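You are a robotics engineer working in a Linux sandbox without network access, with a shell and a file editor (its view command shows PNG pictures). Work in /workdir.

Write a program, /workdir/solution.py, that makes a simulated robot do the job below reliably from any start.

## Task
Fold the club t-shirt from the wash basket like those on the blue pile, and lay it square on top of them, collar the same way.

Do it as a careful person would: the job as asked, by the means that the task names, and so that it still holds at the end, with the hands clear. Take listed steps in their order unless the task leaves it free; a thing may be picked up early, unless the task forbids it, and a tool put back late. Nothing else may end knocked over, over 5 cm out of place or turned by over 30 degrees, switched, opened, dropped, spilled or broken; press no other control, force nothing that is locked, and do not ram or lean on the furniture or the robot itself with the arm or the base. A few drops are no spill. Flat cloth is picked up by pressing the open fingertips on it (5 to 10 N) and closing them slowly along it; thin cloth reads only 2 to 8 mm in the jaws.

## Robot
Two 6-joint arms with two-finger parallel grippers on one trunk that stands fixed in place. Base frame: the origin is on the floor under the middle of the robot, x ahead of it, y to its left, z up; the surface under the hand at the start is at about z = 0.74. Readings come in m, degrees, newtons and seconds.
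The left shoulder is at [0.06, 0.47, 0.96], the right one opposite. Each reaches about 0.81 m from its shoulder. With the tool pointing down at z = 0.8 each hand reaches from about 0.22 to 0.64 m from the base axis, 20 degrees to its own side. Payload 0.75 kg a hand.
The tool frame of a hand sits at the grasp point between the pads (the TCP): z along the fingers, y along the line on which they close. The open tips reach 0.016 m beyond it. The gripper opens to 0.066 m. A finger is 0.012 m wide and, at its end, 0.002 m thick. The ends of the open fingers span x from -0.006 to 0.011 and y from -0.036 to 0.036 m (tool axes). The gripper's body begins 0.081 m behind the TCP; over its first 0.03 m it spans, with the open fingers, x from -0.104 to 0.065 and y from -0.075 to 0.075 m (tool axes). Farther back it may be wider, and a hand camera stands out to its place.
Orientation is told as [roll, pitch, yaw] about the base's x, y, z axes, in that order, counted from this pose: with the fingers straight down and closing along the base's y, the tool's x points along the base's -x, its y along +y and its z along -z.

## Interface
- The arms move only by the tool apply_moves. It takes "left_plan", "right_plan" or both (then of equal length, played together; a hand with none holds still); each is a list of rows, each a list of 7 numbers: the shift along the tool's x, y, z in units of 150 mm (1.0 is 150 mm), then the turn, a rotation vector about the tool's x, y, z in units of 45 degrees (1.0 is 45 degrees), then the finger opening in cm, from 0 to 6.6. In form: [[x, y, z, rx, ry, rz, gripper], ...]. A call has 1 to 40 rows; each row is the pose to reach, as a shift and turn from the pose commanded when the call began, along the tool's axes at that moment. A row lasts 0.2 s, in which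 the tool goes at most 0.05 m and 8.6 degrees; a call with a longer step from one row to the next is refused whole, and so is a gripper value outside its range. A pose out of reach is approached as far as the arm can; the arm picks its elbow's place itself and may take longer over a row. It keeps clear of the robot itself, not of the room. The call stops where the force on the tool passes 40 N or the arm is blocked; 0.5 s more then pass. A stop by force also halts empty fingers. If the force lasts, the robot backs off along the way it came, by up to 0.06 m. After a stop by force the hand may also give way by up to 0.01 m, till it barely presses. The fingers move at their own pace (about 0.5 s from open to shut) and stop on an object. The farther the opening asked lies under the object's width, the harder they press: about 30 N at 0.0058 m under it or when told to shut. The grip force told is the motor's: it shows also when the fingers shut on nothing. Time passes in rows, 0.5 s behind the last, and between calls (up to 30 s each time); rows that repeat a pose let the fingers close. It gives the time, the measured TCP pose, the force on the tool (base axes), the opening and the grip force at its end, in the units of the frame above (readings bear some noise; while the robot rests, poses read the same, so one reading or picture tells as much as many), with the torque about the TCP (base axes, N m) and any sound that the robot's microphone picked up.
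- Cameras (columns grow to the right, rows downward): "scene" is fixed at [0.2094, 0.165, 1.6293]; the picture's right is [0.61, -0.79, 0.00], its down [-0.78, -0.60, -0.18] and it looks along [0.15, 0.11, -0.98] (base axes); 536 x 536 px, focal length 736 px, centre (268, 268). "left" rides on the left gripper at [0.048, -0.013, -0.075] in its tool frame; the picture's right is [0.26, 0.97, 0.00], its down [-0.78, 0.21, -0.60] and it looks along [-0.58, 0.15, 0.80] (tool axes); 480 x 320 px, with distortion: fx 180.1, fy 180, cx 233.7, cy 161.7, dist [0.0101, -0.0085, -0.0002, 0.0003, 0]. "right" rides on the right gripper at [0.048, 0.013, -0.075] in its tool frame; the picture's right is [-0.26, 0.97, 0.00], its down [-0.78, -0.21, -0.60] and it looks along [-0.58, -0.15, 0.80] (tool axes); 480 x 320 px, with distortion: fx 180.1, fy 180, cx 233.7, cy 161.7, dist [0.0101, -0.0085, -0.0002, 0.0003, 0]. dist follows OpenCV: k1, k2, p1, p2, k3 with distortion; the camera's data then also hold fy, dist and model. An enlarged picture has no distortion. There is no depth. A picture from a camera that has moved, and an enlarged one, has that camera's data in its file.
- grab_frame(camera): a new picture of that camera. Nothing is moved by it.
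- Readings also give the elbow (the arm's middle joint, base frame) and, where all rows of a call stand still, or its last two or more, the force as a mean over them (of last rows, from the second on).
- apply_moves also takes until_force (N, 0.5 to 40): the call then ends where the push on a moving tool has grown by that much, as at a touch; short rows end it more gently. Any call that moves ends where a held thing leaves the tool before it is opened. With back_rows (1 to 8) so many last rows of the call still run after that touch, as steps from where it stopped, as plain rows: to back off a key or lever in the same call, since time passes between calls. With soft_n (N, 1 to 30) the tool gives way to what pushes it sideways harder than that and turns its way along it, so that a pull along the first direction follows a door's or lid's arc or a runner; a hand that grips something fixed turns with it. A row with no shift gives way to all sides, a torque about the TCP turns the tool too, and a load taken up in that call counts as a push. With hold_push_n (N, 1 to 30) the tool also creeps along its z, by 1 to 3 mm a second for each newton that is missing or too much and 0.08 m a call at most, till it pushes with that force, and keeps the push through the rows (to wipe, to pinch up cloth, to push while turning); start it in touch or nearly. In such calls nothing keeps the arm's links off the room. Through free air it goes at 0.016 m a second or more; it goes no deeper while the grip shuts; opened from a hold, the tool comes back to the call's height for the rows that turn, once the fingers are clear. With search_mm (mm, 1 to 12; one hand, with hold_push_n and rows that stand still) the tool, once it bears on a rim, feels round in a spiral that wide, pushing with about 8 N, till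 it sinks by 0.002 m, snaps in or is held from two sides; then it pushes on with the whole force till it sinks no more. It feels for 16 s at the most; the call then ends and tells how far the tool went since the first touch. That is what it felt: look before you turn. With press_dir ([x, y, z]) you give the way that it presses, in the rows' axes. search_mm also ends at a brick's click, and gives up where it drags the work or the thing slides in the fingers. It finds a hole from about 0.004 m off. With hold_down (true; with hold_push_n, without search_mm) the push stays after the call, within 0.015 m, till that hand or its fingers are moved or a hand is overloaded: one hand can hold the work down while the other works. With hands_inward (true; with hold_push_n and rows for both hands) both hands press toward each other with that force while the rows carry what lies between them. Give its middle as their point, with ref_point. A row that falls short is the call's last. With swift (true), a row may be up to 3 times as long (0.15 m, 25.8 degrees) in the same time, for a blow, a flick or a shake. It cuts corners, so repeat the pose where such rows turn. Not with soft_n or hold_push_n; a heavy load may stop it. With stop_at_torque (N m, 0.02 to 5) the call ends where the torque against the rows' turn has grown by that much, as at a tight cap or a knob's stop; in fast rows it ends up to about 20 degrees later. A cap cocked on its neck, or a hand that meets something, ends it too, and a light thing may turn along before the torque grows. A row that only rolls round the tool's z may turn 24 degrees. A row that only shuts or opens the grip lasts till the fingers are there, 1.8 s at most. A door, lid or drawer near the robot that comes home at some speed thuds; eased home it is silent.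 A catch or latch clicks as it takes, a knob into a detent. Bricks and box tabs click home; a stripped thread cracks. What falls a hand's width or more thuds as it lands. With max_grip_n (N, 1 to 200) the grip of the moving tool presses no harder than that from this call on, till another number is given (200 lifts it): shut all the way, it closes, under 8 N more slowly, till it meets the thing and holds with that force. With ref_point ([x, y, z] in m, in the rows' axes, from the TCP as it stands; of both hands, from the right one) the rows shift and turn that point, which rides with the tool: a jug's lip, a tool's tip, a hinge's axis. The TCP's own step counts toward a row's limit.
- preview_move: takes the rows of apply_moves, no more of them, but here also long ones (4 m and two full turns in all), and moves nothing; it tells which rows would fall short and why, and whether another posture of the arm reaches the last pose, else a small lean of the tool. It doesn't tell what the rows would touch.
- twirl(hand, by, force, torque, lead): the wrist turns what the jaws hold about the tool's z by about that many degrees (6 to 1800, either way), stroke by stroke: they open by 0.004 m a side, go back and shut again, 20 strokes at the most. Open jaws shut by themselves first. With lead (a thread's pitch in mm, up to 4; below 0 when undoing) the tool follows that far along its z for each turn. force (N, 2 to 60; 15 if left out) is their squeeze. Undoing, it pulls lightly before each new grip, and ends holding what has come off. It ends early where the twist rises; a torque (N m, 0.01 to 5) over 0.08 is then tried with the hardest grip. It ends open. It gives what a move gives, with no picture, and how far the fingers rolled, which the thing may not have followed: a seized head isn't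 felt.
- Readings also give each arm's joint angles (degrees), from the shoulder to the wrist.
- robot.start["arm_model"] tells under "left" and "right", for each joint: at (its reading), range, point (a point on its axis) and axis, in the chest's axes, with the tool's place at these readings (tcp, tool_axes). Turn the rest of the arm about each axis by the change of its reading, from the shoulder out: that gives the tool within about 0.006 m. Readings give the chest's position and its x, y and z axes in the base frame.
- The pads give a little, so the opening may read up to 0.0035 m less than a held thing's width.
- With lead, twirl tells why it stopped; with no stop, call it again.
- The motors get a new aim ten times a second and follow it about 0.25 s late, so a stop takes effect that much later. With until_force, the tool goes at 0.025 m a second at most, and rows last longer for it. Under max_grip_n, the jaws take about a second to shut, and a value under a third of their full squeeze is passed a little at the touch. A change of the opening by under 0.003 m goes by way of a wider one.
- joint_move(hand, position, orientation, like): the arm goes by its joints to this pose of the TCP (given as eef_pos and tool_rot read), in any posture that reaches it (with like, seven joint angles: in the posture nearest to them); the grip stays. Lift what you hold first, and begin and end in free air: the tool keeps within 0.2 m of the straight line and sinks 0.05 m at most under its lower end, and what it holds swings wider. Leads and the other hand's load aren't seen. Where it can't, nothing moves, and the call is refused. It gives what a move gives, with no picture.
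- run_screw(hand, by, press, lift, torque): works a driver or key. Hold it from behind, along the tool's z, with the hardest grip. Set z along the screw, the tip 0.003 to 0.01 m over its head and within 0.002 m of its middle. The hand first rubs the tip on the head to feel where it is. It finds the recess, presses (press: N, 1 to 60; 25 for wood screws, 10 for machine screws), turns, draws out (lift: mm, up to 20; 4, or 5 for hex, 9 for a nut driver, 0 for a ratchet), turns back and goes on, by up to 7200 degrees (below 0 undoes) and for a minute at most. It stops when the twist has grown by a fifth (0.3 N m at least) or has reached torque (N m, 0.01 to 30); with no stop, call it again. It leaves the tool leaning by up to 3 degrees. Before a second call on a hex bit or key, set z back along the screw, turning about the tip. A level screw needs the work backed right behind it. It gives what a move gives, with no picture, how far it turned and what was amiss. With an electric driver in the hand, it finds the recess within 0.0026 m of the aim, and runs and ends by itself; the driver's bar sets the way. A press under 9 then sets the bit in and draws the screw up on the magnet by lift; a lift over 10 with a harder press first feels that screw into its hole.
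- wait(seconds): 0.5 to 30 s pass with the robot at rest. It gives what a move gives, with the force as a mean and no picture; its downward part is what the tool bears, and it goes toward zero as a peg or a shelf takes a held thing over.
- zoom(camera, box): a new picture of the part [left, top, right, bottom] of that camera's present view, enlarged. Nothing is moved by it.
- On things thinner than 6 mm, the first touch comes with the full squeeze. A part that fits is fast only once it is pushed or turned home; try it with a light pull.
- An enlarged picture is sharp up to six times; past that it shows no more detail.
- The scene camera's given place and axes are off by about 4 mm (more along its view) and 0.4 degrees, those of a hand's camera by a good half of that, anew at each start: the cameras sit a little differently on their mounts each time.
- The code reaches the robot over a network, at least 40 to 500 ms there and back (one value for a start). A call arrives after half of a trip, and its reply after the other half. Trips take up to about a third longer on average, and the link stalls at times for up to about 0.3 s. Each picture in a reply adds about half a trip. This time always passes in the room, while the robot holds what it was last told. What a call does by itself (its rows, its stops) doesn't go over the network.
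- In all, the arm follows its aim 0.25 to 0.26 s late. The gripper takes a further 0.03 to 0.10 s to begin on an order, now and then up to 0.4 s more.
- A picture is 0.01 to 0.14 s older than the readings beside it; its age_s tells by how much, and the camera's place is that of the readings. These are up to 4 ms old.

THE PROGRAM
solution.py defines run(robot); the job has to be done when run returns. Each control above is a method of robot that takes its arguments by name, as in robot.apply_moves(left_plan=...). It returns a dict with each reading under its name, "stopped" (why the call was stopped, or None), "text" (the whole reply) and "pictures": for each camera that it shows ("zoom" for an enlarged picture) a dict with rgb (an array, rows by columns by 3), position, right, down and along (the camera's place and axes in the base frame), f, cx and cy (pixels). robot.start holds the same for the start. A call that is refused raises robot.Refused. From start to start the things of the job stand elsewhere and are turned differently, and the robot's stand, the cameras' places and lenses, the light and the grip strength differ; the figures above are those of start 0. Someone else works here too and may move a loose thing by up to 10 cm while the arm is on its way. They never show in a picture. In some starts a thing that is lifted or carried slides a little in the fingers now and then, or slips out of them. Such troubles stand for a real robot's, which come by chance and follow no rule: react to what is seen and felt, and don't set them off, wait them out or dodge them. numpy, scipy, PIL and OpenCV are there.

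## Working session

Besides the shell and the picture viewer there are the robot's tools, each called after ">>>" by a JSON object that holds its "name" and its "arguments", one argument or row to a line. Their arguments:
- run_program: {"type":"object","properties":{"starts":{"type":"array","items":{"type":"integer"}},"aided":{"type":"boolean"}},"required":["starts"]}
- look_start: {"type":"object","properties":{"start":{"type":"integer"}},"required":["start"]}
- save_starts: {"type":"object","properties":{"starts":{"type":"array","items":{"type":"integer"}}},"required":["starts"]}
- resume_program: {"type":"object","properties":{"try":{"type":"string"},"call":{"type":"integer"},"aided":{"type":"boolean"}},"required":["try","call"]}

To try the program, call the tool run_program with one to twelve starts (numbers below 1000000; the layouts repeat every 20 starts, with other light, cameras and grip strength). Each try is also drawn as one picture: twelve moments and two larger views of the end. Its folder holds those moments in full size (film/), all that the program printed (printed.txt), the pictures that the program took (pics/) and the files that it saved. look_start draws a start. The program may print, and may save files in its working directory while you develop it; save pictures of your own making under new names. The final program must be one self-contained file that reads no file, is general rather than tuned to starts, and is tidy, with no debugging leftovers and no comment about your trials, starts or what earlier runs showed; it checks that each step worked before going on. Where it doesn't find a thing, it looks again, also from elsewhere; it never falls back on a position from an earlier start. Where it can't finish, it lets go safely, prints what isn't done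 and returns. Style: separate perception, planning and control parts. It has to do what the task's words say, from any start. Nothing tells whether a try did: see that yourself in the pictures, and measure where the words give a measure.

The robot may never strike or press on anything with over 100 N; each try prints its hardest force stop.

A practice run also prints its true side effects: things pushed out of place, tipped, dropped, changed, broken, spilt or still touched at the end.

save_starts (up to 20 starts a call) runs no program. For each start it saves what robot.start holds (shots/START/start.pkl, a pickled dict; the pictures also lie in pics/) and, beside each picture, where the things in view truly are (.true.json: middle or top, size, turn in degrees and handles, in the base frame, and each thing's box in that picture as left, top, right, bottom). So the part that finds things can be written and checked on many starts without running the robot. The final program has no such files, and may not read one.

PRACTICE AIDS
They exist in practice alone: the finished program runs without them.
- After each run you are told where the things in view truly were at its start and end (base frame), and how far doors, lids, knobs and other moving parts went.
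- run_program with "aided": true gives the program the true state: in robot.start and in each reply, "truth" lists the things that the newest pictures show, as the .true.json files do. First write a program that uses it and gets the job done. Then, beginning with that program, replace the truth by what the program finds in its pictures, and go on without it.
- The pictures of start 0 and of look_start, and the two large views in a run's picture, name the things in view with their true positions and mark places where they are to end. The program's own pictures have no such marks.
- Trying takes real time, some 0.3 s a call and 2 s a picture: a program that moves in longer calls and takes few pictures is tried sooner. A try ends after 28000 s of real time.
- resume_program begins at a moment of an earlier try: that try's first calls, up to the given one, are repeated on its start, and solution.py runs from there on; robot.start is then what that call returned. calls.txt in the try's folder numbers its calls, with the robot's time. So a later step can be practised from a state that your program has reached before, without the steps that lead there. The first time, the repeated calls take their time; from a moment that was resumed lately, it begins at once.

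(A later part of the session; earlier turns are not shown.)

```bash
cd /workdir && cat src/c_planning.py
```

```text
# =============================================================================
# Planning
# =============================================================================

OPEN, SHUT = 6.6, 0.0


class OutOfReach(Setback):
    pass


class Pose(NamedTuple):
    """Place, axes and finger opening (cm) of a hand; as a goal, None keeps a value."""
    p: np.ndarray = None
    axes: np.ndarray = None
    opening: float = None


class Grip(NamedTuple):
    """Where to pinch: the fingers close square to `yaw`, give or take `slack`."""
    xy: np.ndarray
    yaw: float
    opening: float = 3.6
    slack: int = 40
    tilt: float = 0.0


class Move(NamedTuple):
    """A way to open the shirt further or to fold it: its kind, and the grips from left to right."""
    name: str
    grips: tuple
    way: int = -1


class Kinematics:
    """What one arm can reach."""

    UPPER_ARM, FOREARM, HAND, ELBOW_OFFSET = 0.3059, 0.300, 0.1997, 11.25
    RANGE = np.array([[-175, 175], [-104, 70], [20, 178], [-120, 120], [8, 126], [-175, 175]])
    BODY = np.array([[x, y, z] for z in (-0.08, -0.12)
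                     for x, y in ((0, 0.075), (0, -0.075), (-0.104, 0), (0.08, 0.03), (0.08, -0.03))])

    def __init__(self, hand):
        self.shoulder = np.array([0.06, 0.47 if hand == 'left' else -0.47, 0.96])
        self.wall = np.inf

    def azimuth(self, p):
        return bearing(p[:2] - self.shoulder[:2])

    def radius(self, p):
        return length(p[:2] - self.shoulder[:2])

    def sag(self, p):
        """How far the hand stays under its aim while the arm rises or draws in."""
        return 0.062 * self.radius(p) - 0.008

    def pose(self, q, opening=None):
        waist = turn(UP, q[0])
        upper = waist @ turn([0, 1, 0], q[1] + self.ELBOW_OFFSET)
        fore = waist @ turn([0, 1, 0], q[1] + q[2])
        axes = fore @ turn(UP, q[3]) @ turn([0, 1, 0], q[4]) @ turn(UP, q[5])
        links = self.UPPER_ARM * upper + self.FOREARM * fore + self.HAND * axes
        return Pose(self.shoulder + links @ UP, axes, opening)

    def joints(self, p, axes):
        wrist = p - self.HAND * axes[:, 2] - self.shoulder
        span, a, b = length(wrist), self.UPPER_ARM, self.FOREARM
        if not 0.1 < span < a + b - 0.002:
            return None
        pitch = bearing([wrist[2], length(wrist[:2])])
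        upper = pitch - np.degrees(np.arccos((a * a + span ** 2 - b * b) / (2 * a * span)))
        fore = pitch + np.degrees(np.arccos((b * b + span ** 2 - a * a) / (2 * b * span)))
        m = (turn(UP, bearing(wrist)) @ turn([0, 1, 0], fore)).T @ axes
        upper -= self.ELBOW_OFFSET
        return np.array([bearing(wrist), upper, fore - upper, bearing(m[:2, 2]),
                         bearing([m[2, 2], length(m[:2, 2])]), bearing([-m[2, 0], m[2, 1]])])

    def allows(self, p, axes, spare=3):
        q = self.joints(p, axes)
        return q is not None and np.all(q > self.RANGE[:, 0] + spare * np.array([1, 1, 2, 3, 2, 1])) \
            and np.all(q < self.RANGE[:, 1] - spare * np.array([1, 1, 1, 3, 1, 1]))

    def clear(self, p, axes):
        """Whether the gripper's body keeps off the robot's stand and the wall."""
        x, _, z = (p + self.BODY @ axes.T).T
        return not np.any((x < 0.19) & (z < TABLE_Z + 0.12)) and max(x.max(), p[0]) < self.wall

    def lean(self, p, axes):
        """These axes, leant no more than it takes to reach the point."""
        if self.allows(p, axes):
            return axes
        azimuth = self.azimuth(p)
        tilts = [t for t in range(-40, 150, 3) if self.allows(p, pointing(azimuth, t))]
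        if tilts:
            pivot = np.cross(axes[:, 2], pointing(azimuth, np.median(tilts))[:, 2])
            for degrees in range(130):
                if self.allows(p, turn(pivot, degrees) @ axes):
                    return turn(pivot, degrees) @ axes
        raise OutOfReach(f'{p.round(2)} is out of reach')

    def level(self, p, yaw, slack=0, tilt=0.0):
        """Axes with a level closing line, as near to the yaw and tilt as the reach allows."""
        options = [(d, t) for d in range(-slack, slack + 1, 5) for t in range(-42, 43, 2)]
        for d, t in sorted(options, key=lambda o: 2 * o[0] ** 2 + (o[1] - tilt) ** 2):
            axes = pointing(yaw + d, t)
            if self.allows(p, axes, 6) and self.allows(p + 0.05 * UP, axes, 5) and self.clear(p, axes):
                return axes
        raise OutOfReach(f'{p.round(2)} is out of reach')

    def outward(self, xy, yaw):
        """Of the two yaws with the same closing line, the one that faces away from the shoulder."""
        return self.azimuth(xy) + wrap(yaw - self.azimuth(xy), 180)

    def grip_axes(self, grip):
        return self.level(at(grip.xy, 0.016), grip.yaw, grip.slack, grip.tilt)

    def line(self, start, goal, count):
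        """So many poses along the straight line to the goal."""
        p, axes, opening = (old if new is None else new for old, new in zip(start, goal))
        swing = Rotation.from_matrix(start.axes.T @ self.lean(p, axes)).as_rotvec()
        poses = []
        for share in np.arange(1, count + 1) / count:
            point = start.p + share * (p - start.p)
            turned = start.axes @ cv2.Rodrigues(share * swing)[0]
            poses.append(Pose(point, self.lean(point, turned), opening))
        return poses

    def sweep(self, start, goal, step, degrees):
        """Poses along an even motion of the joints to the goal."""
        first, last = self.joints(start.p, self.lean(*start[:2])), self.joints(*goal[:2])
        opening = start.opening if goal.opening is None else goal.opening
        for count in range(1, 80):
            poses = [self.pose(q, opening) for q in np.linspace(first, last, count + 1)[1:]]
            if coarseness([start] + poses, step, degrees) <= 1:
                return poses
        raise OutOfReach('no smooth way leads there')


def coarseness(poses, step, degrees):
    return max(max(length(b.p - a.p) / step, angle_between(a.axes, b.axes) / degrees)
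               for a, b in zip(poses, poses[1:]))


def tip_drop(axes, opening):
    """How far the lowest point of the fingertips lies under the grasp point."""
    tips = [[x, y * opening / 200, 0.016] for x in (-0.006, 0.006) for y in (-1, 1)]
    return -np.min(tips @ axes[2])


REST = {'left': Pose(at((0.25, 0.60), 0.33), pointing(30), 3.6),
        'right': Pose(at((0.30, -0.45), 0.36), pointing(0), OPEN)}
OVERVIEW_JOINTS = (76, -19, 32, 0, 106, 142)


def lookout_joints(kinematics, xy):
    """Joints that hold the right camera high, seeing across the table between open fingers."""
    return np.clip(kinematics.azimuth(np.array([0.5, xy[1]])) + 13, -35, 55), -14, 32, 0, 97, 163


def both(left_xy, toward, span, left_height, right_height=None, roll=0.0):
    """Poses of two hands that hold cloth between them, `toward` leading from left to right."""
    right_height = left_height if right_height is None else right_height
    right_xy = left_xy + np.sqrt(span ** 2 - (right_height - left_height) ** 2) * heading(toward)
    rolled = turn([*heading(toward), 0], roll)
    return (Pose(at(left_xy, left_height), rolled @ pointing(toward, 15)),
            Pose(at(right_xy, right_height), rolled @ pointing(toward + 180, 15)))


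class Planner:
    """Chooses grips and paths from what has been seen; it moves nothing."""

    DRAG_BEARING, LAY_BEARING, STRIP_BEARING = 100, -77, -100
    THICK_END, TUCK = 0.055, 0.092
    BASKET_WALL = (-BASKET_SIZE[0] / 2 + 0.002, 0.0)

    def __init__(self, left, right, table):
        self.left, self.right, self.table = left, right, table
        left.wall = right.wall = table.near + 0.59
        self.work_y = min(table.left - 0.03, 0.12)
        self.parking = Place(np.array([table.near + 0.465, -0.65]), 0.0)

    def pinchable(self, kinematics, grip):
        """The grip, drawn in a little if it is too near the table's edge; None if it can't be made."""
        xy = np.array([max(grip.xy[0], self.table.near + 0.018), min(grip.xy[1], self.table.left - 0.018)])
        try:
            kinematics.grip_axes(grip._replace(xy=xy))
        except OutOfReach:
            return None
        return grip._replace(xy=xy) if length(xy - grip.xy) < 0.035 else None

    def basket_route(self, basket, goal):
        """The hand that takes the basket's near wall next, and the places it slides it through."""
        handover = Place(np.array([0.43, 0.0]), 0.0)
        lane = Place(np.array([self.parking.xy[0], -0.3]), 0.0)
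        is_left, goes_left = (p.to_table(self.BASKET_WALL)[1] > 0.055 for p in (basket, goal))
        if is_left or goes_left and length(basket.xy - handover.xy) < 0.08:
            return 'left', [goal if goes_left else handover]
        end = handover if goes_left else goal
        crosses = (basket.xy[1] - lane.xy[1]) * (end.xy[1] - lane.xy[1]) < 0
        return 'right', [lane, end] if crosses else [end]

    def grip_pair(self, left_xy, right_xy, opening=3.6, slack=70):
        if left_xy is None or right_xy is None:
            return None
        toward = bearing(right_xy - left_xy)
        grips = (self.pinchable(self.left, Grip(left_xy, toward, opening, slack)),
                 self.pinchable(self.right, Grip(right_xy, toward + 180, opening, slack)))
        return grips if -170 < toward < -10 and all(grips) else None

    def spreading_moves(self, lie, drawn_out):
        """The moves that can be made on the shirt as it lies, the most promising first."""
        cloth = lie.cloth
        sides = [] if lie.score + 5 * cloth.area < 0.8 or cloth.area < 0.06 else \
            sorted((1, -1), key=lambda side: -(lie.sleeve(side) + lie.flank(side) - lie.folded(side)))
        moves = [Move('fold', self.fold_grips(lie))]
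        moves += [Move('side', self.grip_pair(lie.hem_corner(side), lie.free_shoulder(side)),
                       side if lie.face_up else -side) for side in sides]
        moves += [Move('ends', self.grip_pair(lie.hem_corner(side), lie.cuff_across(side))) for side in sides]
        if drawn_out:
            first = cloth.tip(heading(self.DRAG_BEARING))
            last = cloth.edge.points[length(cloth.edge.points - first).argmax()]
            if length(last - first) > 0.39:
                moves.append(Move('ends', self.grip_pair(cloth.behind(first), cloth.behind(last))))
        trailing = 35 if drawn_out is False else self.DRAG_BEARING + 180
        points = [lie.hem_corner(side) for side in sides]
        points += [cloth.behind(tip) for tip in cloth.corners(heading(trailing))]
        for xy in (xy for xy in points if xy is not None):
            grip = Grip(xy, self.right.outward(xy, bearing(cloth.inward(xy))), 3.6, slack=60)
            moves.append(Move('drag', (self.pinchable(self.right, grip),)))
        return [move for move in moves if move.grips and all(move.grips)]

    def drag_path(self, hanging, pile):
        """From where that much cloth hangs free, down a slope that draws it out on the table."""
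        end = np.array([self.table.near + 0.12, min(self.table.left - 0.06, 0.11)])
        starts = np.array([(0.64, -0.39),
                           (self.table.near + 0.2, max(pile.place.xy[1] + 0.21, -0.6))])
        start = starts[length(starts - end).argmax()]
        end = start + min(length(end - start), hanging / 0.62) * unit(end - start)
        top, bottom = at(start, hanging + 0.08), at(end, 0.03)
        return [Pose(top, self.right.lean(top, pointing(self.right.azimuth(top)))), Pose(top - 0.06 * UP),
                Pose(bottom, self.right.lean(bottom, pointing(bearing(end - start))))]

    def lay_path(self, move, span):
        """Lift the cloth until it hangs free, then lay it out away from the robot or toward it."""
        y, sideways = self.work_y - 0.03, 0.0
        if move.name == 'side':
            span, hanging, last = np.clip(0.371, span + 0.012, span + 0.03), np.array([0.31, 0.38]), -93
        else:
            span, hanging, last = span + 0.012, np.array([0.31, 0.31]), -75
            y, sideways = min(y, 0.06), 0.05
        if move.way > 0:
            (start, first), (end, last) = (0.22, -90), (0.56, -73)
        else:
            farthest = min(self.table.near + 0.54, 0.73)
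            start, first = 0.61, bearing([farthest - 0.61, -span])
            end = max(self.table.near + 0.035, 0.24)
        return [both(np.array([0.41, y]), -80, span, 0.25),
                both(np.array([start + 0.06 * move.way, y + sideways]), first, span, *hanging + 0.07),
                both(np.array([start, y + sideways]), first, span, *hanging + 0.025),
                both(np.array([end, y]), last, span, 0.03)]

    def fold_grips(self, lie):
        """The ends of the near fold line, if the shirt lies front up and flat enough to fold."""
        flat = lie.face_up and lie.spill < 0.05 and lie.folded(-1) < 0.3 and lie.sleeve(-1) > 0.4 \
            and min(lie.collar(), lie.shoulder(-1), lie.flank(-1), lie.hem(-1)) > 0.5
        if not flat:
            return None
        return self.grip_pair(lie.bottom(-1).to_table([HEM_X + 0.018, -0.082]),
                              lie.top.to_table([-0.035, -0.085]), 4.0, slack=15)

    def thirds_path(self, span):
        """Lay the far third down going out, then the middle over it and the near third coming back."""
        end = Place(np.array([0.33, 0.0]), self.STRIP_BEARING)
        stops = [(-0.025, 0.38, 0.395, 0), (-0.015, 0.294, 0.338, 0), (0.265, 0.183, 0.199, 0),
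                 (0.185, 0.146, 0.162, 5), (0.10, 0.089, 0.103, 10), (0.0, 0.032, 0.035, 10)]
        return [both(np.array([0.38, 0.02]), self.LAY_BEARING, span, 0.2)] + \
            [both(end.to_table([0, out]), end.yaw, span, *rest) for out, *rest in stops]

    def cross_fold(self, strip, pile):
        """Grips and path that raise a line across the strip and lay it down over the part below it.

        The hem is turned under first, so that the fold in half needs no lift that would open the sides.
        """
        if strip.long > SHIRT_LENGTH - self.TUCK / 2:
            line = strip.place.shifted(self.TUCK - strip.long / 2)
            stops = [(0.015, 0.07, 1), (0.035, 0.115, 1), (-0.01, 0.094, 0.8),
                     (-0.05, 0.068, 0.5), (-0.085, 0.036, 0.3)]
        else:
            line = strip.neck.shifted(0.007 - pile.long)
            stops = [(0.0, 0.07, 1), (0.0, 0.122, 1), (-0.045, 0.112, 0.8),
                     (-0.09, 0.085, 0.5), (-0.12, 0.055, 0.3), (-0.135, 0.04, 0.3)]
        half, yaw = strip.wide / 2 - 0.019, line.yaw + 90

        def pose(kinematics, y, tilt, x, height, rising):
            xy = line.to_table([x, y])
            return Pose(at(xy, height + rising * kinematics.sag(xy)), pointing(yaw, tilt))

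        grips = Grip(line.to_table([0, -half]), yaw, 5.0, 60, 25), Grip(line.to_table([0, half]), yaw, 5.0, 60, -20)
        return grips, [(pose(self.left, -half, 35, *stop), pose(self.right, half, -20, *stop)) for stop in stops]

    def waiting_place(self, pile):
        """Where the folded shirt is out of the basket's way."""
        return Place(np.array([self.table.near + 0.18, max(pile.place.xy[1] + 0.25, -0.45)]),
                     pile.place.yaw)

    def launch_place(self, pile, packet):
        """In line with the pile beyond its collar, or as near to that as the hand can reach."""
        ideal = pile.place.shifted((pile.long + packet.long) / 2 + 0.018)
        for aside in np.arange(0, 0.12, 0.005):
            place = Place(ideal.xy + [0, aside], ideal.yaw - 100 * aside)
            if self.right.radius(place.to_table([-self.THICK_END, 0])) < 0.695:
                return place
        raise OutOfReach('there is no room behind the pile')

    def shove_path(self, places):
        """Poses of the open right hand that take the folded shirt through the places, by its thick end."""
        places, options = [place.shifted(-self.THICK_END) for place in places], []
        for askew in (*range(-40, 41, 10), *range(140, 221, 10)):
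            try:
                axes = [self.right.level(at(p.xy, 0.02), p.yaw + askew) for p in places]
            except OutOfReach:
                continue
            rolls = [self.right.joints(at(p.xy, 0.02), a)[5] for p, a in zip(places, axes)]
            if np.abs(np.diff(rolls)).max() < 150:
                options.append((sum(1 + a[2, 2] for a in axes) + 0.003 * abs(wrap(askew, 180)), axes))
        if not options:
            raise OutOfReach('the folded shirt is out of reach')
        axes = min(options, key=lambda option: option[0])[1]
        return [Pose(at(p.xy, tip_drop(a, OPEN)), a, OPEN) for p, a in zip(places, axes)]

    @staticmethod
    def stack_grip(packet):
        return Grip(packet.place.to_table([0.035 - packet.long / 2, 0]), packet.place.yaw - 90, 4.5, 30)

    def stack_path(self, packet, pile, axes):
        """Draw the folded shirt by its fold edge over the pile's collar and down on its far end."""
        start = pile.place.to_own(self.stack_grip(packet).xy)
        end = 0.028 - packet.long / 2
        swing = -0.25 * start[1]
        stops = [(start[0] - 0.012, 0.5 * start[1], 0.102, 1), (0.097, 0.6 * swing, 0.114, 1),
                 (0.017, swing, 0.122, 1), (end + 0.048, 0.6 * swing, 0.117, 0.5),
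                 (end, 0.2 * swing, 0.094, 0.25), (end, 0.2 * swing, 0.076, 0.25)]
        axes = turn(UP, pile.place.yaw - packet.place.yaw) @ axes
        poses = []
        for x, y, height, rising in stops:
            xy = pile.place.to_table([x, y])
            poses.append(Pose(at(xy, height + rising * self.right.sag(xy)), axes))
        return poses
```

>>> {"name": "resume_program", "arguments": {
  "try": "054_start181",
  "call": 70,
  "aided": true
}}

```text
start 181: the program ran to its end; ended at 390 s after 205 calls; force stops 0; side effects: none; picture: runs/055_start181/film.png
truly, at the start (base frame, m): blue club t-shirt middle [0.445, 0.147, 0.776], its own corners (two of the hem, then the upper outer ends) [[0.407, 0.128, 0.746], [0.441, 0.176, 0.745], [0.453, 0.238, 0.745], [0.46, 0.088, 0.745]], the middle of its top edge [0.483, 0.198, 0.769], 20% lying open; wash basket middle [0.437, 0.152, 0.77], turned -115.0 degrees
truly, at the end (base frame, m): blue club t-shirt middle [0.591, -0.63, 0.754], its own corners (two of the hem, then the upper outer ends) [[0.664, -0.616, 0.744], [0.61, -0.698, 0.755], [0.648, -0.572, 0.76], [0.635, -0.688, 0.742]], the middle of its top edge [0.716, -0.615, 0.742], 27% lying open
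launch: the shirt is not in sight
launch: there is no room behind the pile
launch: the shirt is not in sight
launch: the shirt is not in sight
launch: the shirt is not in sight
launch: the shirt is not in sight
launch: the shirt is not in sight
launch: the shirt is not in sight
launch: the shirt is not in sight
```

```bash
cd /workdir && cat src/a_geometry.py src/b_perception.py
```

```text
"""Fold the t-shirt from the wash basket and lay it on the pile.

The basket is slid aside and the shirt is drawn out, spread face up, folded in
thirds and in half with both hands, and dragged onto the pile; the basket goes
back to its place. The file has five parts: geometry, perception, planning,
control and the job itself.
"""
from typing import NamedTuple

import cv2
import numpy as np
from scipy import ndimage
from scipy.optimize import least_squares
from scipy.spatial import cKDTree
from scipy.spatial.transform import Rotation

# =============================================================================
# Geometry (metres and degrees; heights count from the table top)
# =============================================================================

TABLE_Z = 0.74
UP = np.array([0.0, 0.0, 1.0])
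TOOL_DOWN = np.diag([-1.0, 1.0, -1.0])


class Setback(Exception):
    """A step did not work out; the job looks again and carries on from there."""


def length(v):
    return np.linalg.norm(v, axis=-1)


def unit(v):
    v = np.asarray(v, float)
    return v / np.maximum(length(v), 1e-9)[..., None]


def heading(degrees):
    return np.array([np.cos(np.radians(degrees)), np.sin(np.radians(degrees))])


def bearing(v):
    return float(np.degrees(np.arctan2(v[1], v[0])))


def wrap(degrees, period=360):
    return (degrees + period / 2) % period - period / 2


def at(xy, height):
    return np.array([xy[0], xy[1], TABLE_Z + height])


def turn(axis, degrees):
    return cv2.Rodrigues(unit(axis) * np.radians(degrees))[0]


def pointing(yaw, tilt=0.0):
    """Tool axes with the fingers leaning toward `yaw` and closing square to it."""
    return turn(UP, yaw) @ turn([0, -1, 0], tilt) @ TOOL_DOWN


def angle_between(a, b):
    return np.degrees(np.arccos(np.clip((np.sum(a * b) - 1) / 2, -1, 1)))


class Place(NamedTuple):
    """A point on the table with a direction: own x along it, own y to its left."""
    xy: np.ndarray
    yaw: float

    @property
    def axes(self):
        return np.array([heading(self.yaw), heading(self.yaw + 90)])

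    def to_table(self, points):
        return self.xy + np.asarray(points) @ self.axes

    def to_own(self, points):
        return (np.asarray(points) - self.xy) @ self.axes.T

    def mirror(self, points):
        return self.to_table(self.to_own(points) * [1, -1])

    def shifted(self, x, y=0.0):
        return Place(self.to_table([x, y]), self.yaw)
# =============================================================================
# Perception
# =============================================================================

CLOTH_BLUE = 0.125
TABLE_SIZE = (0.604, 1.2)
BASKET_SIZE = np.array([0.23, 0.25])
BASKET_HEIGHT = 0.06

# Outlines of the two fingers in the right hand's camera, as slopes of rays, by opening in cm.
FINGER_OUTLINES = {
    3.4: np.array([
        [(-2, 0.06), (-0.69, 0.06), (-0.23, -0.19), (-0.18, -0.11), (-0.35, 1), (-2, 1)],
        [(2, -0.34), (0.76, -0.29), (0.12, -0.29), (0.13, -0.20), (0.60, 1), (2, 1)]]),
    6.6: np.array([
        [(-2, 0.42), (-0.88, 0.18), (-0.33, -0.14), (-0.28, -0.08), (-0.46, 1), (-2, 1)],
        [(2, -0.28), (0.92, -0.30), (0.31, -0.31), (0.32, -0.20), (0.98, 1), (2, 1)]]),
}


class Table(NamedTuple):
    """Where the table's edges are."""
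    near: float
    left: float

    @property
    def far(self):
        return self.near + TABLE_SIZE[0]

    @property
    def right(self):
        return self.left - TABLE_SIZE[1]


# For each edge: the axis it bounds, and which way along that axis the table lies.
TABLE_SIDES = {'near': (0, 1), 'left': (1, -1), 'far': (0, -1), 'right': (1, 1)}


class Patch:
    """A rectangle of the table plane in square cells; arrays over it are indexed [x, y]."""

    def __init__(self, low, high, cell):
        self.low, self.cell = np.array(low, float), cell
        ticks = [np.arange(a, b, cell) for a, b in zip(low, high)]
        self.xy = np.stack(np.meshgrid(*ticks, indexing='ij'), -1)

    @classmethod
    def around(cls, xy, radius, cell):
        return cls(xy - radius, xy + radius + cell / 2, cell)

    def sample(self, image, xy, beyond=0.0):
        index = np.moveaxis((np.atleast_2d(xy) - self.low) / self.cell, -1, 0)
        return ndimage.map_coordinates(np.asarray(image, np.float32), index, order=1, cval=beyond)

    def disc(self, radius):
        size = 2 * round(radius / self.cell) + 1
        return cv2.getStructuringElement(cv2.MORPH_ELLIPSE, (size, size))

    def morph(self, mask, operation, radius):
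        return cv2.morphologyEx(mask.astype(np.uint8), operation, self.disc(radius)) > 0

    def blur(self, image, sigma):
        return cv2.GaussianBlur(np.asarray(image, np.float32), (0, 0), sigma / self.cell)


def blueness(colour):
    return (colour[..., 2] - colour[..., 0]) / (colour[..., 2] + colour[..., 0] + 0.2)


def redness(colour):
    return (colour[..., 0] - colour[..., 1]) / (colour[..., 0] + colour[..., 1] + 0.2)


class View:
    """A picture and its camera. Colours are scaled so that the bare table is white."""

    def __init__(self, picture, hand=None, opening=None):
        self.position = np.array(picture['position'], float)
        self.axes = np.column_stack([picture[k] for k in ('right', 'down', 'along')])
        self.focal = np.array([picture['f'], picture.get('fy', picture['f'])])
        self.centre = np.array([picture['cx'], picture['cy']]) - 0.5
        self.radial = np.array(picture.get('dist', (0, 0))[:2])
        rgb = np.asarray(picture['rgb'], np.float32)
        self.free = self._past_fingers(rgb.shape[:2], hand, opening)
        plain = rgb[(self.free > 0) & (rgb[..., 2] < 1.15 * rgb[..., 0] + 5)]
        if len(plain) < 200:
            raise Setback('a camera is covered')
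        self.colour = rgb / plain[plain[:, 2] >= np.percentile(plain[:, 2], 80)].mean(0)
        self.correction = np.zeros(6)

    def correct(self, change):
        """Turn the camera by a rotation vector (the first three numbers) and shift it."""
        self.mount = self.position  #DBG
        self.correction = change
        self.axes, self.position = cv2.Rodrigues(change[:3])[0] @ self.axes, self.position + change[3:]

    def _past_fingers(self, shape, hand, opening):
        free = np.full(shape, 255, np.uint8)
        if hand is None:
            return free
        (narrow, inner), (wide, outer) = FINGER_OUTLINES.items()
        outlines = inner + (outer - inner) * (opening - narrow) / (wide - narrow)
        for outline in outlines * [1 if hand == 'right' else -1, 1]:
            cv2.fillPoly(free, [np.int32(self.centre + self.focal * outline)], 0)
        return cv2.erode(free, np.ones((round(0.11 * self.focal[0]),) * 2, np.uint8))

    def pixels(self, xy, height=0.0):
        points = np.concatenate([xy, np.full(xy.shape[:-1] + (1,), TABLE_Z + height)], -1)
        rays = (points - self.position) @ self.axes
        slopes = rays[..., :2] / np.maximum(rays[..., 2:], 1e-3)
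        square = np.minimum(np.sum(slopes ** 2, -1, keepdims=True), 3.5)
        slopes = slopes * (1 + square * (self.radial[0] + square * self.radial[1]))
        return np.clip(self.centre + self.focal * slopes, -9999, 9999).astype(np.float32)

    def top(self, patch, height=0.0):
        """The patch as seen from above at that height: its colours, and where it is in sight."""
        pixels = self.pixels(patch.xy, height)
        colour = cv2.remap(self.colour, pixels, None, cv2.INTER_LINEAR,
                           borderMode=cv2.BORDER_REPLICATE)
        return colour, cv2.remap(self.free, pixels, None, cv2.INTER_LINEAR) == 255

    def box_around(self, xy):
        """A box of the picture's own shape that holds these table points with room to spare."""
        pixels, frame = self.pixels(xy), np.array(self.free.shape[::-1])
        size = frame * min(1, np.max((np.ptp(pixels, axis=0) + 24) / frame))
        low = np.clip((pixels.min(0) + pixels.max(0) - size) / 2, 0, frame - size)
        return [int(value) for value in (*low, *(low + size))]


def edge_points(view, side, low, high):
    """Points along the table's edge on that side, sought between `low` and `high`."""
    axis, inward = TABLE_SIDES[side]
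    corners = np.array([[0.1, -1.3], [0.95, 0.6]])
    corners[:, axis] = low, high
    patch = Patch(*corners, 0.004)
    colour, seen = view.top(patch)
    blue = blueness(colour) > 1.5 * CLOTH_BLUE
    seen &= ~np.roll(blue, -10 * inward, axis) if side == 'right' else ~blue
    light = patch.blur(colour[..., 0], 0.004)
    step = inward * (np.roll(light, -2, axis) - np.roll(light, 2, axis))
    step *= patch.morph(seen, cv2.MORPH_ERODE, 0.016) & (np.roll(light, -4 * inward, axis) > 0.55)
    step, xy = np.moveaxis(step, axis, 0)[4:-4], np.moveaxis(patch.xy, axis, 0)[4:-4]
    rows, columns = np.indices(step.shape)
    lines = []
    for slope in np.arange(-0.16, 0.161, 0.008):
        sheared = rows + np.round(slope * (columns - columns.mean())).astype(int)
        votes = np.clip(step[sheared % len(step), columns], 0, 0.25).sum(1)
        lines.append((votes.max(), sheared[votes.argmax()]))
    line = max(lines, key=lambda entry: entry[0])[1]
    band = np.clip(line + np.arange(-3, 4)[:, None], 0, len(step) - 1), columns[:7]
    strength = step[band].max(0)
    weight = np.maximum(step[band] - 0.5 * strength, 0)[..., None] + 1e-9
    points = ((weight * xy[band]).sum(0) / weight.sum(0))[strength > 0.12]
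    points = points[patch.sample(seen, points - 0.024 * inward * np.eye(2)[axis]) > 0.99]
    return points if len(points) >= 18 else points[:0]


def find_table(view):
    """The near and left edges of the table in the fixed camera's view."""
    near, left = edge_points(view, 'near', 0.05, 0.45), edge_points(view, 'left', -0.2, 0.7)
    if not len(near) or not len(left):
        raise Setback("the table's edges are not in sight")
    return Table(near=np.median(near[:, 0]), left=np.median(left[:, 1]))


def register(view, table, basket):
    """Correct a hand camera's axes and place so that the table's edges run true."""
    edges = {}
    for side in TABLE_SIDES:
        points = edge_points(view, side, getattr(table, side) - 0.15, getattr(table, side) + 0.15)
        if side == 'far':
            points = points[length(points - basket.xy) > 0.25]
        if len(points) > (60 if side == 'right' else 30):
            edges[side] = np.array([at(xy, 0) for xy in points]) - view.position
    if len(edges) < 2:
        raise Setback("the table's edges are not in sight")

    def errors(change, side):
        rays, position = edges[side] @ cv2.Rodrigues(change[:3])[0].T, view.position + change[3:]
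        axis = TABLE_SIDES[side][0]
        return position[axis] + rays[:, axis] * (TABLE_Z - position[2]) / rays[:, 2] - getattr(table, side)

    def misfit(change):
        nearness = {side: 0.8 / length(rays) ** 2 for side, rays in edges.items()}
        return np.concatenate([0.05 * change[:3], 1.5 * change[3:]]
                              + [nearness[side] * errors(change, side) for side in edges])

    change = least_squares(misfit, np.zeros(6), loss='soft_l1', f_scale=0.01).x
    edges = {side: rays for side, rays in edges.items() if np.median(np.abs(errors(change, side))) < 0.02}
    change = least_squares(misfit, change, loss='soft_l1', f_scale=0.01).x
    if len(edges) < 2 or length(change[:3]) > 0.2 or length(change[3:]) > 0.05:
        raise Setback("the table's edges don't fit the view")
    log('register', np.degrees(change[:3]).round(1), {s: (len(edges[s]), round(float(np.median(errors(change, s))), 3), round(float(np.std(errors(change, s))), 3)) for s in edges}, change[3:])  #DBG
    view.correct(change)
    return view


def basket_rim():
    """Points along the middle of the basket's rim, in the basket's own axes."""
    radius = 0.028
    core = BASKET_SIZE / 2 - radius
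    outer = np.array([heading(a) for a in range(0, 360, 4)])
    outer /= np.abs(outer / (core + radius)).max(1, keepdims=True)
    inner = np.clip(outer, -core, core)
    return inner + radius * unit(outer - inner)


def find_basket(view, near_xy, within=0.13):
    """The basket's place from its bright rim. Its own x points away from the robot."""
    patch = Patch.around(np.asarray(near_xy), within + 0.171, 0.003)
    colour, seen = view.top(patch, BASKET_HEIGHT)
    light = patch.blur(colour[..., 1] + colour[..., 2], 0.002) / 2
    ridge = cv2.morphologyEx(light, cv2.MORPH_TOPHAT, patch.disc(0.012))
    ridge = np.minimum(ridge / 0.1, 1) * seen * (light > 0.55) * (blueness(colour) < CLOTH_BLUE)
    ridge, rim, fits = patch.blur(ridge, 0.002), basket_rim(), []
    for yaw in range(-46, 47, 2):
        stamp = np.zeros((115, 115), np.float32)
        cells = np.round(Place(np.zeros(2), yaw).to_table(rim) / patch.cell).astype(int) + 57
        stamp[tuple(cells.T)] = 1 / len(rim)
        scores = cv2.matchTemplate(ridge, stamp, cv2.TM_CCORR)
        i, j = np.unravel_index(scores.argmax(), scores.shape)
        fits.append((scores[i, j], Place(patch.xy[i + 57, j + 57], yaw)))
    score, place = max(fits, key=lambda fit: fit[0])
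    log('basket', round(float(score), 2), place)  #DBG
    return place if score > 0.25 else None


class Outline(NamedTuple):
    """Points along the edge of a shape, with the directions that point out of it."""
    points: np.ndarray
    normals: np.ndarray

    @classmethod
    def of_polygon(cls, corners, spacing=0.008):
        """The corners go round anticlockwise."""
        ring = np.vstack([corners, corners[:1]])
        run = np.concatenate([[0], np.cumsum(length(np.diff(ring, axis=0)))])
        marks = np.linspace(0, run[-1], round(run[-1] / spacing), endpoint=False)
        points = np.column_stack([np.interp(marks, run, column) for column in ring.T])
        along = unit(np.roll(points, -1, 0) - np.roll(points, 1, 0))
        return cls(points, along[:, ::-1] * [1, -1])

    def part(self, keep):
        return Outline(self.points[keep], self.normals[keep])

    def placed(self, place):
        return Outline(place.to_table(self.points), self.normals @ place.axes)

    def mirrored(self, line, where=True):
        flip = np.reshape(where, (-1, 1))
        return Outline(np.where(flip, line.mirror(self.points), self.points),
                       np.where(flip, Place(np.zeros(2), line.yaw).mirror(self.normals), self.normals))


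# The cut of the shirt. Its own origin is the neck, and x runs from the hem to the collar.
HALF_SHIRT = np.array([
    (0.0, 0.0), (0.003, 0.03), (0.013, 0.051), (-0.002, 0.066), (-0.029, 0.135), (-0.058, 0.19),
    (-0.097, 0.244), (-0.182, 0.196), (-0.171, 0.158), (-0.37, 0.154), (-0.422, 0.159)])
SHIRT_CORNERS = np.vstack([HALF_SHIRT, HALF_SHIRT[:0:-1] * [1, -1]])
SHIRT = Outline.of_polygon(SHIRT_CORNERS)
HEM_X, HEM_Y = HALF_SHIRT[-1]
CUFF = HALF_SHIRT[6]
COLLAR_X = HALF_SHIRT[:, 0].max()
SHIRT_LENGTH = COLLAR_X - HEM_X
EMBLEM, EMBLEM_AREA = np.array([-0.098, 0.0]), 0.0022


def folded_outline(long, wide):
    """The outline of a shirt folded to that size, collar showing."""
< truncated lines 357-416 >
... np.sum((points - pivot) * normals[:, ::-1] * [1, -1], 1)
            design = np.column_stack([normals, swing / 0.1])
            errors = np.sum((self.points[nearest] - points) * normals, 1)
            step = np.linalg.solve(design.T * weight @ design + 0.2 * np.eye(3),
                                   design.T * weight @ errors)
            motion = Place(pivot + step[:2], np.degrees(step[2] / 0.1))
            place = Place(motion.to_table(place.xy - pivot), wrap(place.yaw + motion.yaw))
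        return place

    def candidates(self, outline, count=30):
        """Places at which much of the outline runs along the edge."""
        ballot, found = Patch.around(self.points.mean(0), 0.5, 0.01), []
        size = len(ballot.xy)
        for yaw in range(-180, 180, 5):
            turned = outline.placed(Place(np.zeros(2), yaw))
            own, seen = np.nonzero(turned.normals @ self.normals.T > 0.95)
            origins = self.points[seen] - turned.points[own]
            cells = np.round((origins - ballot.low) / ballot.cell).astype(int)
            cells = cells[((cells >= 0) & (cells < size)).all(1)]
            votes = np.bincount(cells @ [size, 1], minlength=size * size).reshape(size, size)
            votes = ballot.blur(votes, 0.011)
            for _ in range(2):
                i, j = np.unravel_index(votes.argmax(), votes.shape)
                found.append((votes[i, j], Place(ballot.xy[i, j], yaw)))
                votes[max(i - 4, 0):i + 5, max(j - 4, 0):j + 5] = 0
        found.sort(key=lambda entry: -entry[0])
        return [self.snap(outline, place) for _, place in found[:count]]


class Cloth:
    """One piece of cloth as it lies on the table."""

    def __init__(self, cover, mask):
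        self.cover, patch = cover, cover.patch
        self.cells = patch.xy[mask]
        self.centre = self.cells.mean(0)
        self.area = len(self.cells) * patch.cell ** 2
        print_cells = patch.xy[cover.red & mask]
        self.emblem_area = len(print_cells) * patch.cell ** 2
        self.emblem = print_cells.mean(0) if self.emblem_area > 1e-4 else None
        rings = cv2.findContours(mask.astype(np.uint8), cv2.RETR_EXTERNAL, cv2.CHAIN_APPROX_NONE)[0]
        ring = patch.low + patch.cell * max(rings, key=len)[:, 0, ::-1]
        edge = Outline.of_polygon(ndimage.gaussian_filter1d(ring, 1.2, axis=0, mode='wrap'), 0.004)
        edge = Outline(edge.points + edge.normals * patch.cell / 2, edge.normals)
        in_sight = patch.sample(cover.bare | mask, edge.points + 0.006 * edge.normals) > 0.5
        self.hidden_edge = 0.004 * np.sum(~in_sight)
        self.edge = Edge(*(edge.part(in_sight) if in_sight.sum() > 20 else edge))
        self._distances = patch.cell * cv2.distanceTransform(np.uint8(~mask), cv2.DIST_L2, 5)

    def distance(self, xy):
        return self.cover.patch.sample(self._distances, xy, beyond=1.0)

    def creases(self):
        """Long straight stretches of the edge that run along the table; the cloth is on their left."""
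        hull = cv2.convexHull(self.edge.points.astype(np.float32))
        corners = cv2.approxPolyDP(hull, 0.018, True)[:, 0]
        for start, end in zip(corners, np.roll(corners, -1, 0)):
            if abs(end[1] - start[1]) > 0.22:
                stretch = np.linspace([0, 0], [length(end - start), 0], 40)
                line = self.edge.snap(Outline(stretch, np.tile([0, -1], (40, 1))),
                                      Place(start, bearing(end - start)))
                if 0.004 * np.sum(np.abs(line.to_own(self.edge.points)[:, 1]) < 0.012) > 0.27:
                    yield line

    def tip(self, direction, near=None, within=0.07):
        """The point of the edge that stands out farthest that way, if need be near a given point."""
        points = self.edge.points
        if near is not None:
            distance = length(points - near)
            points = points[distance <= max(within, distance.min())]
        return points[np.argmax(points @ direction)]

    def corners(self, direction):
        """The corners of the cloth, sharp ones that stand out that way first."""
        def merit(tip):
            fullness = np.sum(length(self.cells - tip) < 0.045) * (self.cover.patch.cell / 0.045) ** 2 / np.pi
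            return tip @ direction - 2.5 * max(fullness - 0.3, 0)

        corners = []
        for tip in sorted((self.tip(heading(a)) for a in range(0, 360, 15)), key=merit, reverse=True):
            if all(length(tip - other) > 0.05 for other in corners):
                corners.append(tip)
        return corners

    def inward(self, tip):
        """The direction from a tip into the cloth behind it."""
        return unit(self.cells[length(self.cells - tip) < 0.06].mean(0) - tip)

    def behind(self, tip):
        """Where to pinch to get hold of a tip."""
        return tip + 0.025 * self.inward(tip)


def find_cloths(view, table, thickness, besides=None):
    """The pieces of cloth on the table, the largest first, leaving out the folded `besides`."""
    patch = Patch((table.near - 0.08, table.right + 0.03), (table.far + 0.04, table.left + 0.08), 0.002)
    cover = Cover(view, patch, thickness)
    wanted = cover.cloth if besides is None else cover.cloth & ~besides.holds(patch.xy, 0.012)
    labels, _ = ndimage.label(wanted)
    areas = np.bincount(labels.ravel())[1:] * patch.cell ** 2
    return [Cloth(cover, labels == k + 1) for k in np.argsort(-areas) if areas[k] > 0.009]


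def shift_seen(view, cloth, xy):
    """Where a close view has the cloth round a point, less where the map has it; and the misfit."""
    close = Cover(view, Patch.around(xy, 0.1, 0.002), cloth.cover.thickness)
    weight = np.exp(-0.5 * (length(close.patch.xy - xy) / 0.045) ** 2) * (close.seen & ~close.dark)
    weight = np.float32(weight / max(weight.sum(), 1))
    wide = Patch.around(xy, 0.13, 0.002)
    mapped = wide.blur(cloth.cover.patch.sample(cloth.cover.dye, wide.xy), 0.002)
    dye = close.patch.blur(close.dye, 0.003)
    misfit = (cv2.matchTemplate(mapped ** 2, weight, cv2.TM_CCORR) + np.sum(weight * dye ** 2)
              - 2 * cv2.matchTemplate(mapped, weight * dye, cv2.TM_CCORR))
    shifts = -Patch.around(np.zeros(2), 0.03, 0.002).xy
    best = np.unravel_index(np.argmin(misfit + 15 * length(shifts) ** 2), misfit.shape)
    show('close', view, Patch.around(xy, 0.1, 0.001), None, [cloth.edge.points + shifts[best]], [xy, xy + shifts[best]], f'{shifts[best]} {misfit[best]:.3f}', cloth.cover.thickness)  #DBG
    return shifts[best], misfit[best]


def depth_in_shirt(own_points):
    ring = SHIRT_CORNERS.astype(np.float32)
    return np.array([cv2.pointPolygonTest(ring, tuple(p), True) for p in np.atleast_2d(own_points).tolist()])


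class Lie:
    """A reading of the cloth as the flat shirt, with what is beyond a crease folded over or under."""

    def __init__(self, cloth, place, crease):
        if crease.to_own(place.to_table([HEM_X / 3, 0]))[1] < 0:
            place = Place(crease.mirror(place.xy), wrap(2 * crease.yaw - place.yaw))
        self.cloth, self.place, self.crease = cloth, place, crease
        flat = SHIRT.placed(place)
        self.beyond = crease.to_own(flat.points)[:, 1] < 0
        outline = flat.mirrored(crease, self.beyond)
        self.agreement = cloth.edge.agreement(outline, 0.012)
        cut = Outline(cloth.edge.points, cloth.edge.normals).part(crease.to_own(cloth.edge.points)[:, 1] > 0.02)
        explained = Edge(*outline).agreement(cut, 0.013).mean()
        missing = np.clip(cloth.distance(outline.points) / 0.04 - 0.25, 0, 1).mean()
        cells = cloth.cells[::197]
        self.spill = np.mean(np.maximum(depth_in_shirt(place.to_own(cells)),
                                        depth_in_shirt(place.to_own(crease.mirror(cells)))) < -0.015)
        self.face_up = cloth.emblem is not None and \
            length(cloth.emblem - self.where(EMBLEM)) < 0.09 - 0.045 * min(cloth.emblem_area / EMBLEM_AREA, 1)
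        self.score = explained - missing - self.spill - 0.03 * heading(place.yaw)[1]
        if cloth.emblem_area > 1e-3:
            self.score += 0.1 if self.face_up else -0.2
        self.outline, self.parts = outline, (explained, missing)  #DBG

    def where(self, own, place=None):
        """Where a point of the shirt lies."""
        xy = (place or self.place).to_table(own)
        return xy if self.crease.to_own(xy)[1] > 0 else self.crease.mirror(xy)

    def _is_free(self, own, margin):
        """Whether the part on the other side of the crease leaves this point of the shirt alone."""
        return depth_in_shirt(self.place.to_own(self.crease.mirror(self.place.to_table(own))))[0] < -margin

    def _corner(self, own, inner, within):
        """Where to pinch the corner of the cloth that stands for this corner of the shirt."""
        xy = self.where(own)
        tip = self.cloth.tip(unit(xy - self.where(inner)), xy, within + 0.015)
        return self.cloth.behind(tip) if length(tip - xy) < within else None

    def _on_crease(self, own):
        return self.crease.to_own(self.where(own))[1] < 0.06

    def hem_corner(self, side):
        own = np.array([HEM_X, side * HEM_Y])
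        if self._is_free(own, 0.0) or self._on_crease(own):
            return self._corner(own, own + [0.05, -0.03 * side], 0.075)
        return None

    def cuff_across(self, side):
        """The cuff diagonally across from that hem corner, unless the crease runs between the two."""
        own = CUFF * [1, -side]
        if self._on_crease(own):
            usable = not self._on_crease([HEM_X, side * HEM_Y])
        else:
            usable = self._is_free(own, 0.0)
        return self._corner(own, own + [0, 0.04 * side], 0.045) if usable else None

    def free_shoulder(self, side):
        for own in np.array([(-0.042, 0.115), (-0.032, 0.088), (-0.058, 0.15), (-0.075, 0.18)]) * [1, side]:
            xy, points = self.where(own, self.top), self.cloth.edge.points
            rim = points[length(points - self.where(own + [0.03, 0])).argmin()]
            if self._is_free(own, 0.008) and length(rim - xy) < 0.06:
                inward = self.cloth.inward(rim)
                return xy + (0.021 - (xy - rim) @ inward) * inward
        return None

    def folded(self, side):
        """What share of that side's edge lies close by the crease or beyond it."""
        points = self.place.to_table(SHIRT.points[SHIRT.points[:, 1] * side > 0.1])
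        return np.mean(self.crease.to_own(points)[:, 1] < 0.03)

    def _fitted(self, keep, reach):
        keep = keep & ~self.beyond
        return self.cloth.edge.snap(SHIRT.part(keep), self.place, (reach,) * 4) if keep.sum() > 15 else self.place

    @property
    def top(self):
        """The shirt's place as its collar and shoulders have it."""
        x, y = SHIRT.points.T
        return self._fitted((x > -0.06) & (np.abs(y) < 0.17), 0.01)

    def bottom(self, side):
        """The shirt's place as the hem corner of that side has it."""
        x, y = SHIRT.points.T
        return self._fitted((x < -0.28) & (y * side > 0), 0.015)

    def shows(self, x_range, y_range):
        """How well the stretch of the shirt's edge within these own coordinates is seen."""
        x, y = SHIRT.points.T
        keep = (min(x_range) <= x) & (x <= max(x_range)) & (min(y_range) <= y) & (y <= max(y_range))
        return self.agreement[keep].mean()

    def collar(self):
        return self.shows((-0.02, 0.02), (-0.06, 0.06))

    def shoulder(self, side):
        return self.shows((-0.06, 0.02), (0.055 * side, 0.15 * side))

    def sleeve(self, side):
        return self.shows((-0.19, 0), (0.16 * side, 0.3 * side))

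    def flank(self, side):
        return self.shows((-0.41, -0.25), (0.14 * side, 0.2 * side))

    def hem(self, side):
        return self.shows((-0.45, -0.418), (0, 0.155 * side))


def read_lie(cloth):
    """The best reading of the cloth, with no crease or with one along a straight edge."""
    nowhere = Place(cloth.centre - [0, 2], 0.0)
    lies = [Lie(cloth, place, nowhere) for place in cloth.edge.candidates(SHIRT)]
    for crease in cloth.creases():
        crease = crease.shifted(0, -0.004)
        cut = Outline(cloth.edge.points, cloth.edge.normals).part(crease.to_own(cloth.edge.points)[:, 1] > 0.02)
        unfolded = Edge(*np.hstack([cut, cut.mirrored(crease)]))
        lies += [Lie(cloth, place, crease) for place in unfolded.candidates(SHIRT, 60)]
    return max(lies, key=lambda lie: lie.score)


class Folded:
    """A shirt that is folded to a rectangle: its middle, its size, and how neat it is."""

    def __init__(self, cloth, yaw=None):
        self.cloth = cloth
        sides = cv2.minAreaRect(cloth.cells[::7].astype(np.float32))[1]
        if yaw is not None:
            sides = np.ptp(Place(cloth.centre, yaw).to_own(cloth.edge.points), axis=0)
        outline = folded_outline(max(sides), min(min(sides) - 0.01, 0.3))
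        places = [p for p in cloth.edge.candidates(outline) if yaw is None or abs(wrap(p.yaw - yaw)) < 45]
        place = max(places, key=lambda p: cloth.edge.agreement(outline.placed(p)).mean(),
                    default=Place(cloth.centre, yaw))
        for _ in range(2):
            self._measure(place)
            outline = folded_outline(self.long, min(self.wide, 0.3))
            place = cloth.edge.snap(outline, self.neck, reaches=(0.03,) * 4)
        self._measure(place)
        ring = self.neck.to_table(outline.points).astype(np.float32)
        depths = [cv2.pointPolygonTest(ring, tuple(p), True) for p in cloth.edge.points.tolist()]
        body = np.array(depths)[self.neck.to_own(cloth.edge.points)[:, 0] < -0.025]
        self.bulge, self.dent = -body.min(initial=0), body.max(initial=0)
        x, y = self.neck.to_own(cloth.cover.patch.xy[cloth.cover.furrows()]).T
        inside = (np.abs(y) < self.wide / 2 - 0.018) & (x > COLLAR_X - self.long + 0.018) & (x < -0.02)
        self.wrinkled = np.sum(inside & (np.hypot(x, y) > 0.05)) * cloth.cover.patch.cell ** 2
        self.note = f'wr {self.wrinkled * 1e4:.1f}'  #DBG
        self.emblem = None if cloth.emblem is None else self.neck.to_own(cloth.emblem) - EMBLEM
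        self.ring = ring  #DBG

    def _measure(self, place):
        points = place.to_own(self.cloth.edge.points)
        normals = self.cloth.edge.normals @ place.axes.T

        def side(direction):
            facing = normals @ direction
            return np.median(points[facing >= min(0.85, facing.max())] @ direction)

        top, bottom = points[:, 0].max(), -side([-1, 0])
        left, right = side([0, 1]), -side([0, -1])
        self.long, self.wide = max(top - bottom, 0.1), max(left - right, 0.05)
        self.place = place.shifted((top + bottom) / 2, (left + right) / 2)
        self.neck = self.place.shifted(self.long / 2 - COLLAR_X)

    def holds(self, xy, margin=0.0):
        half = np.array([self.long, self.wide]) / 2 + margin
        return (np.abs(self.place.to_own(xy)) <= half).all(-1)
```

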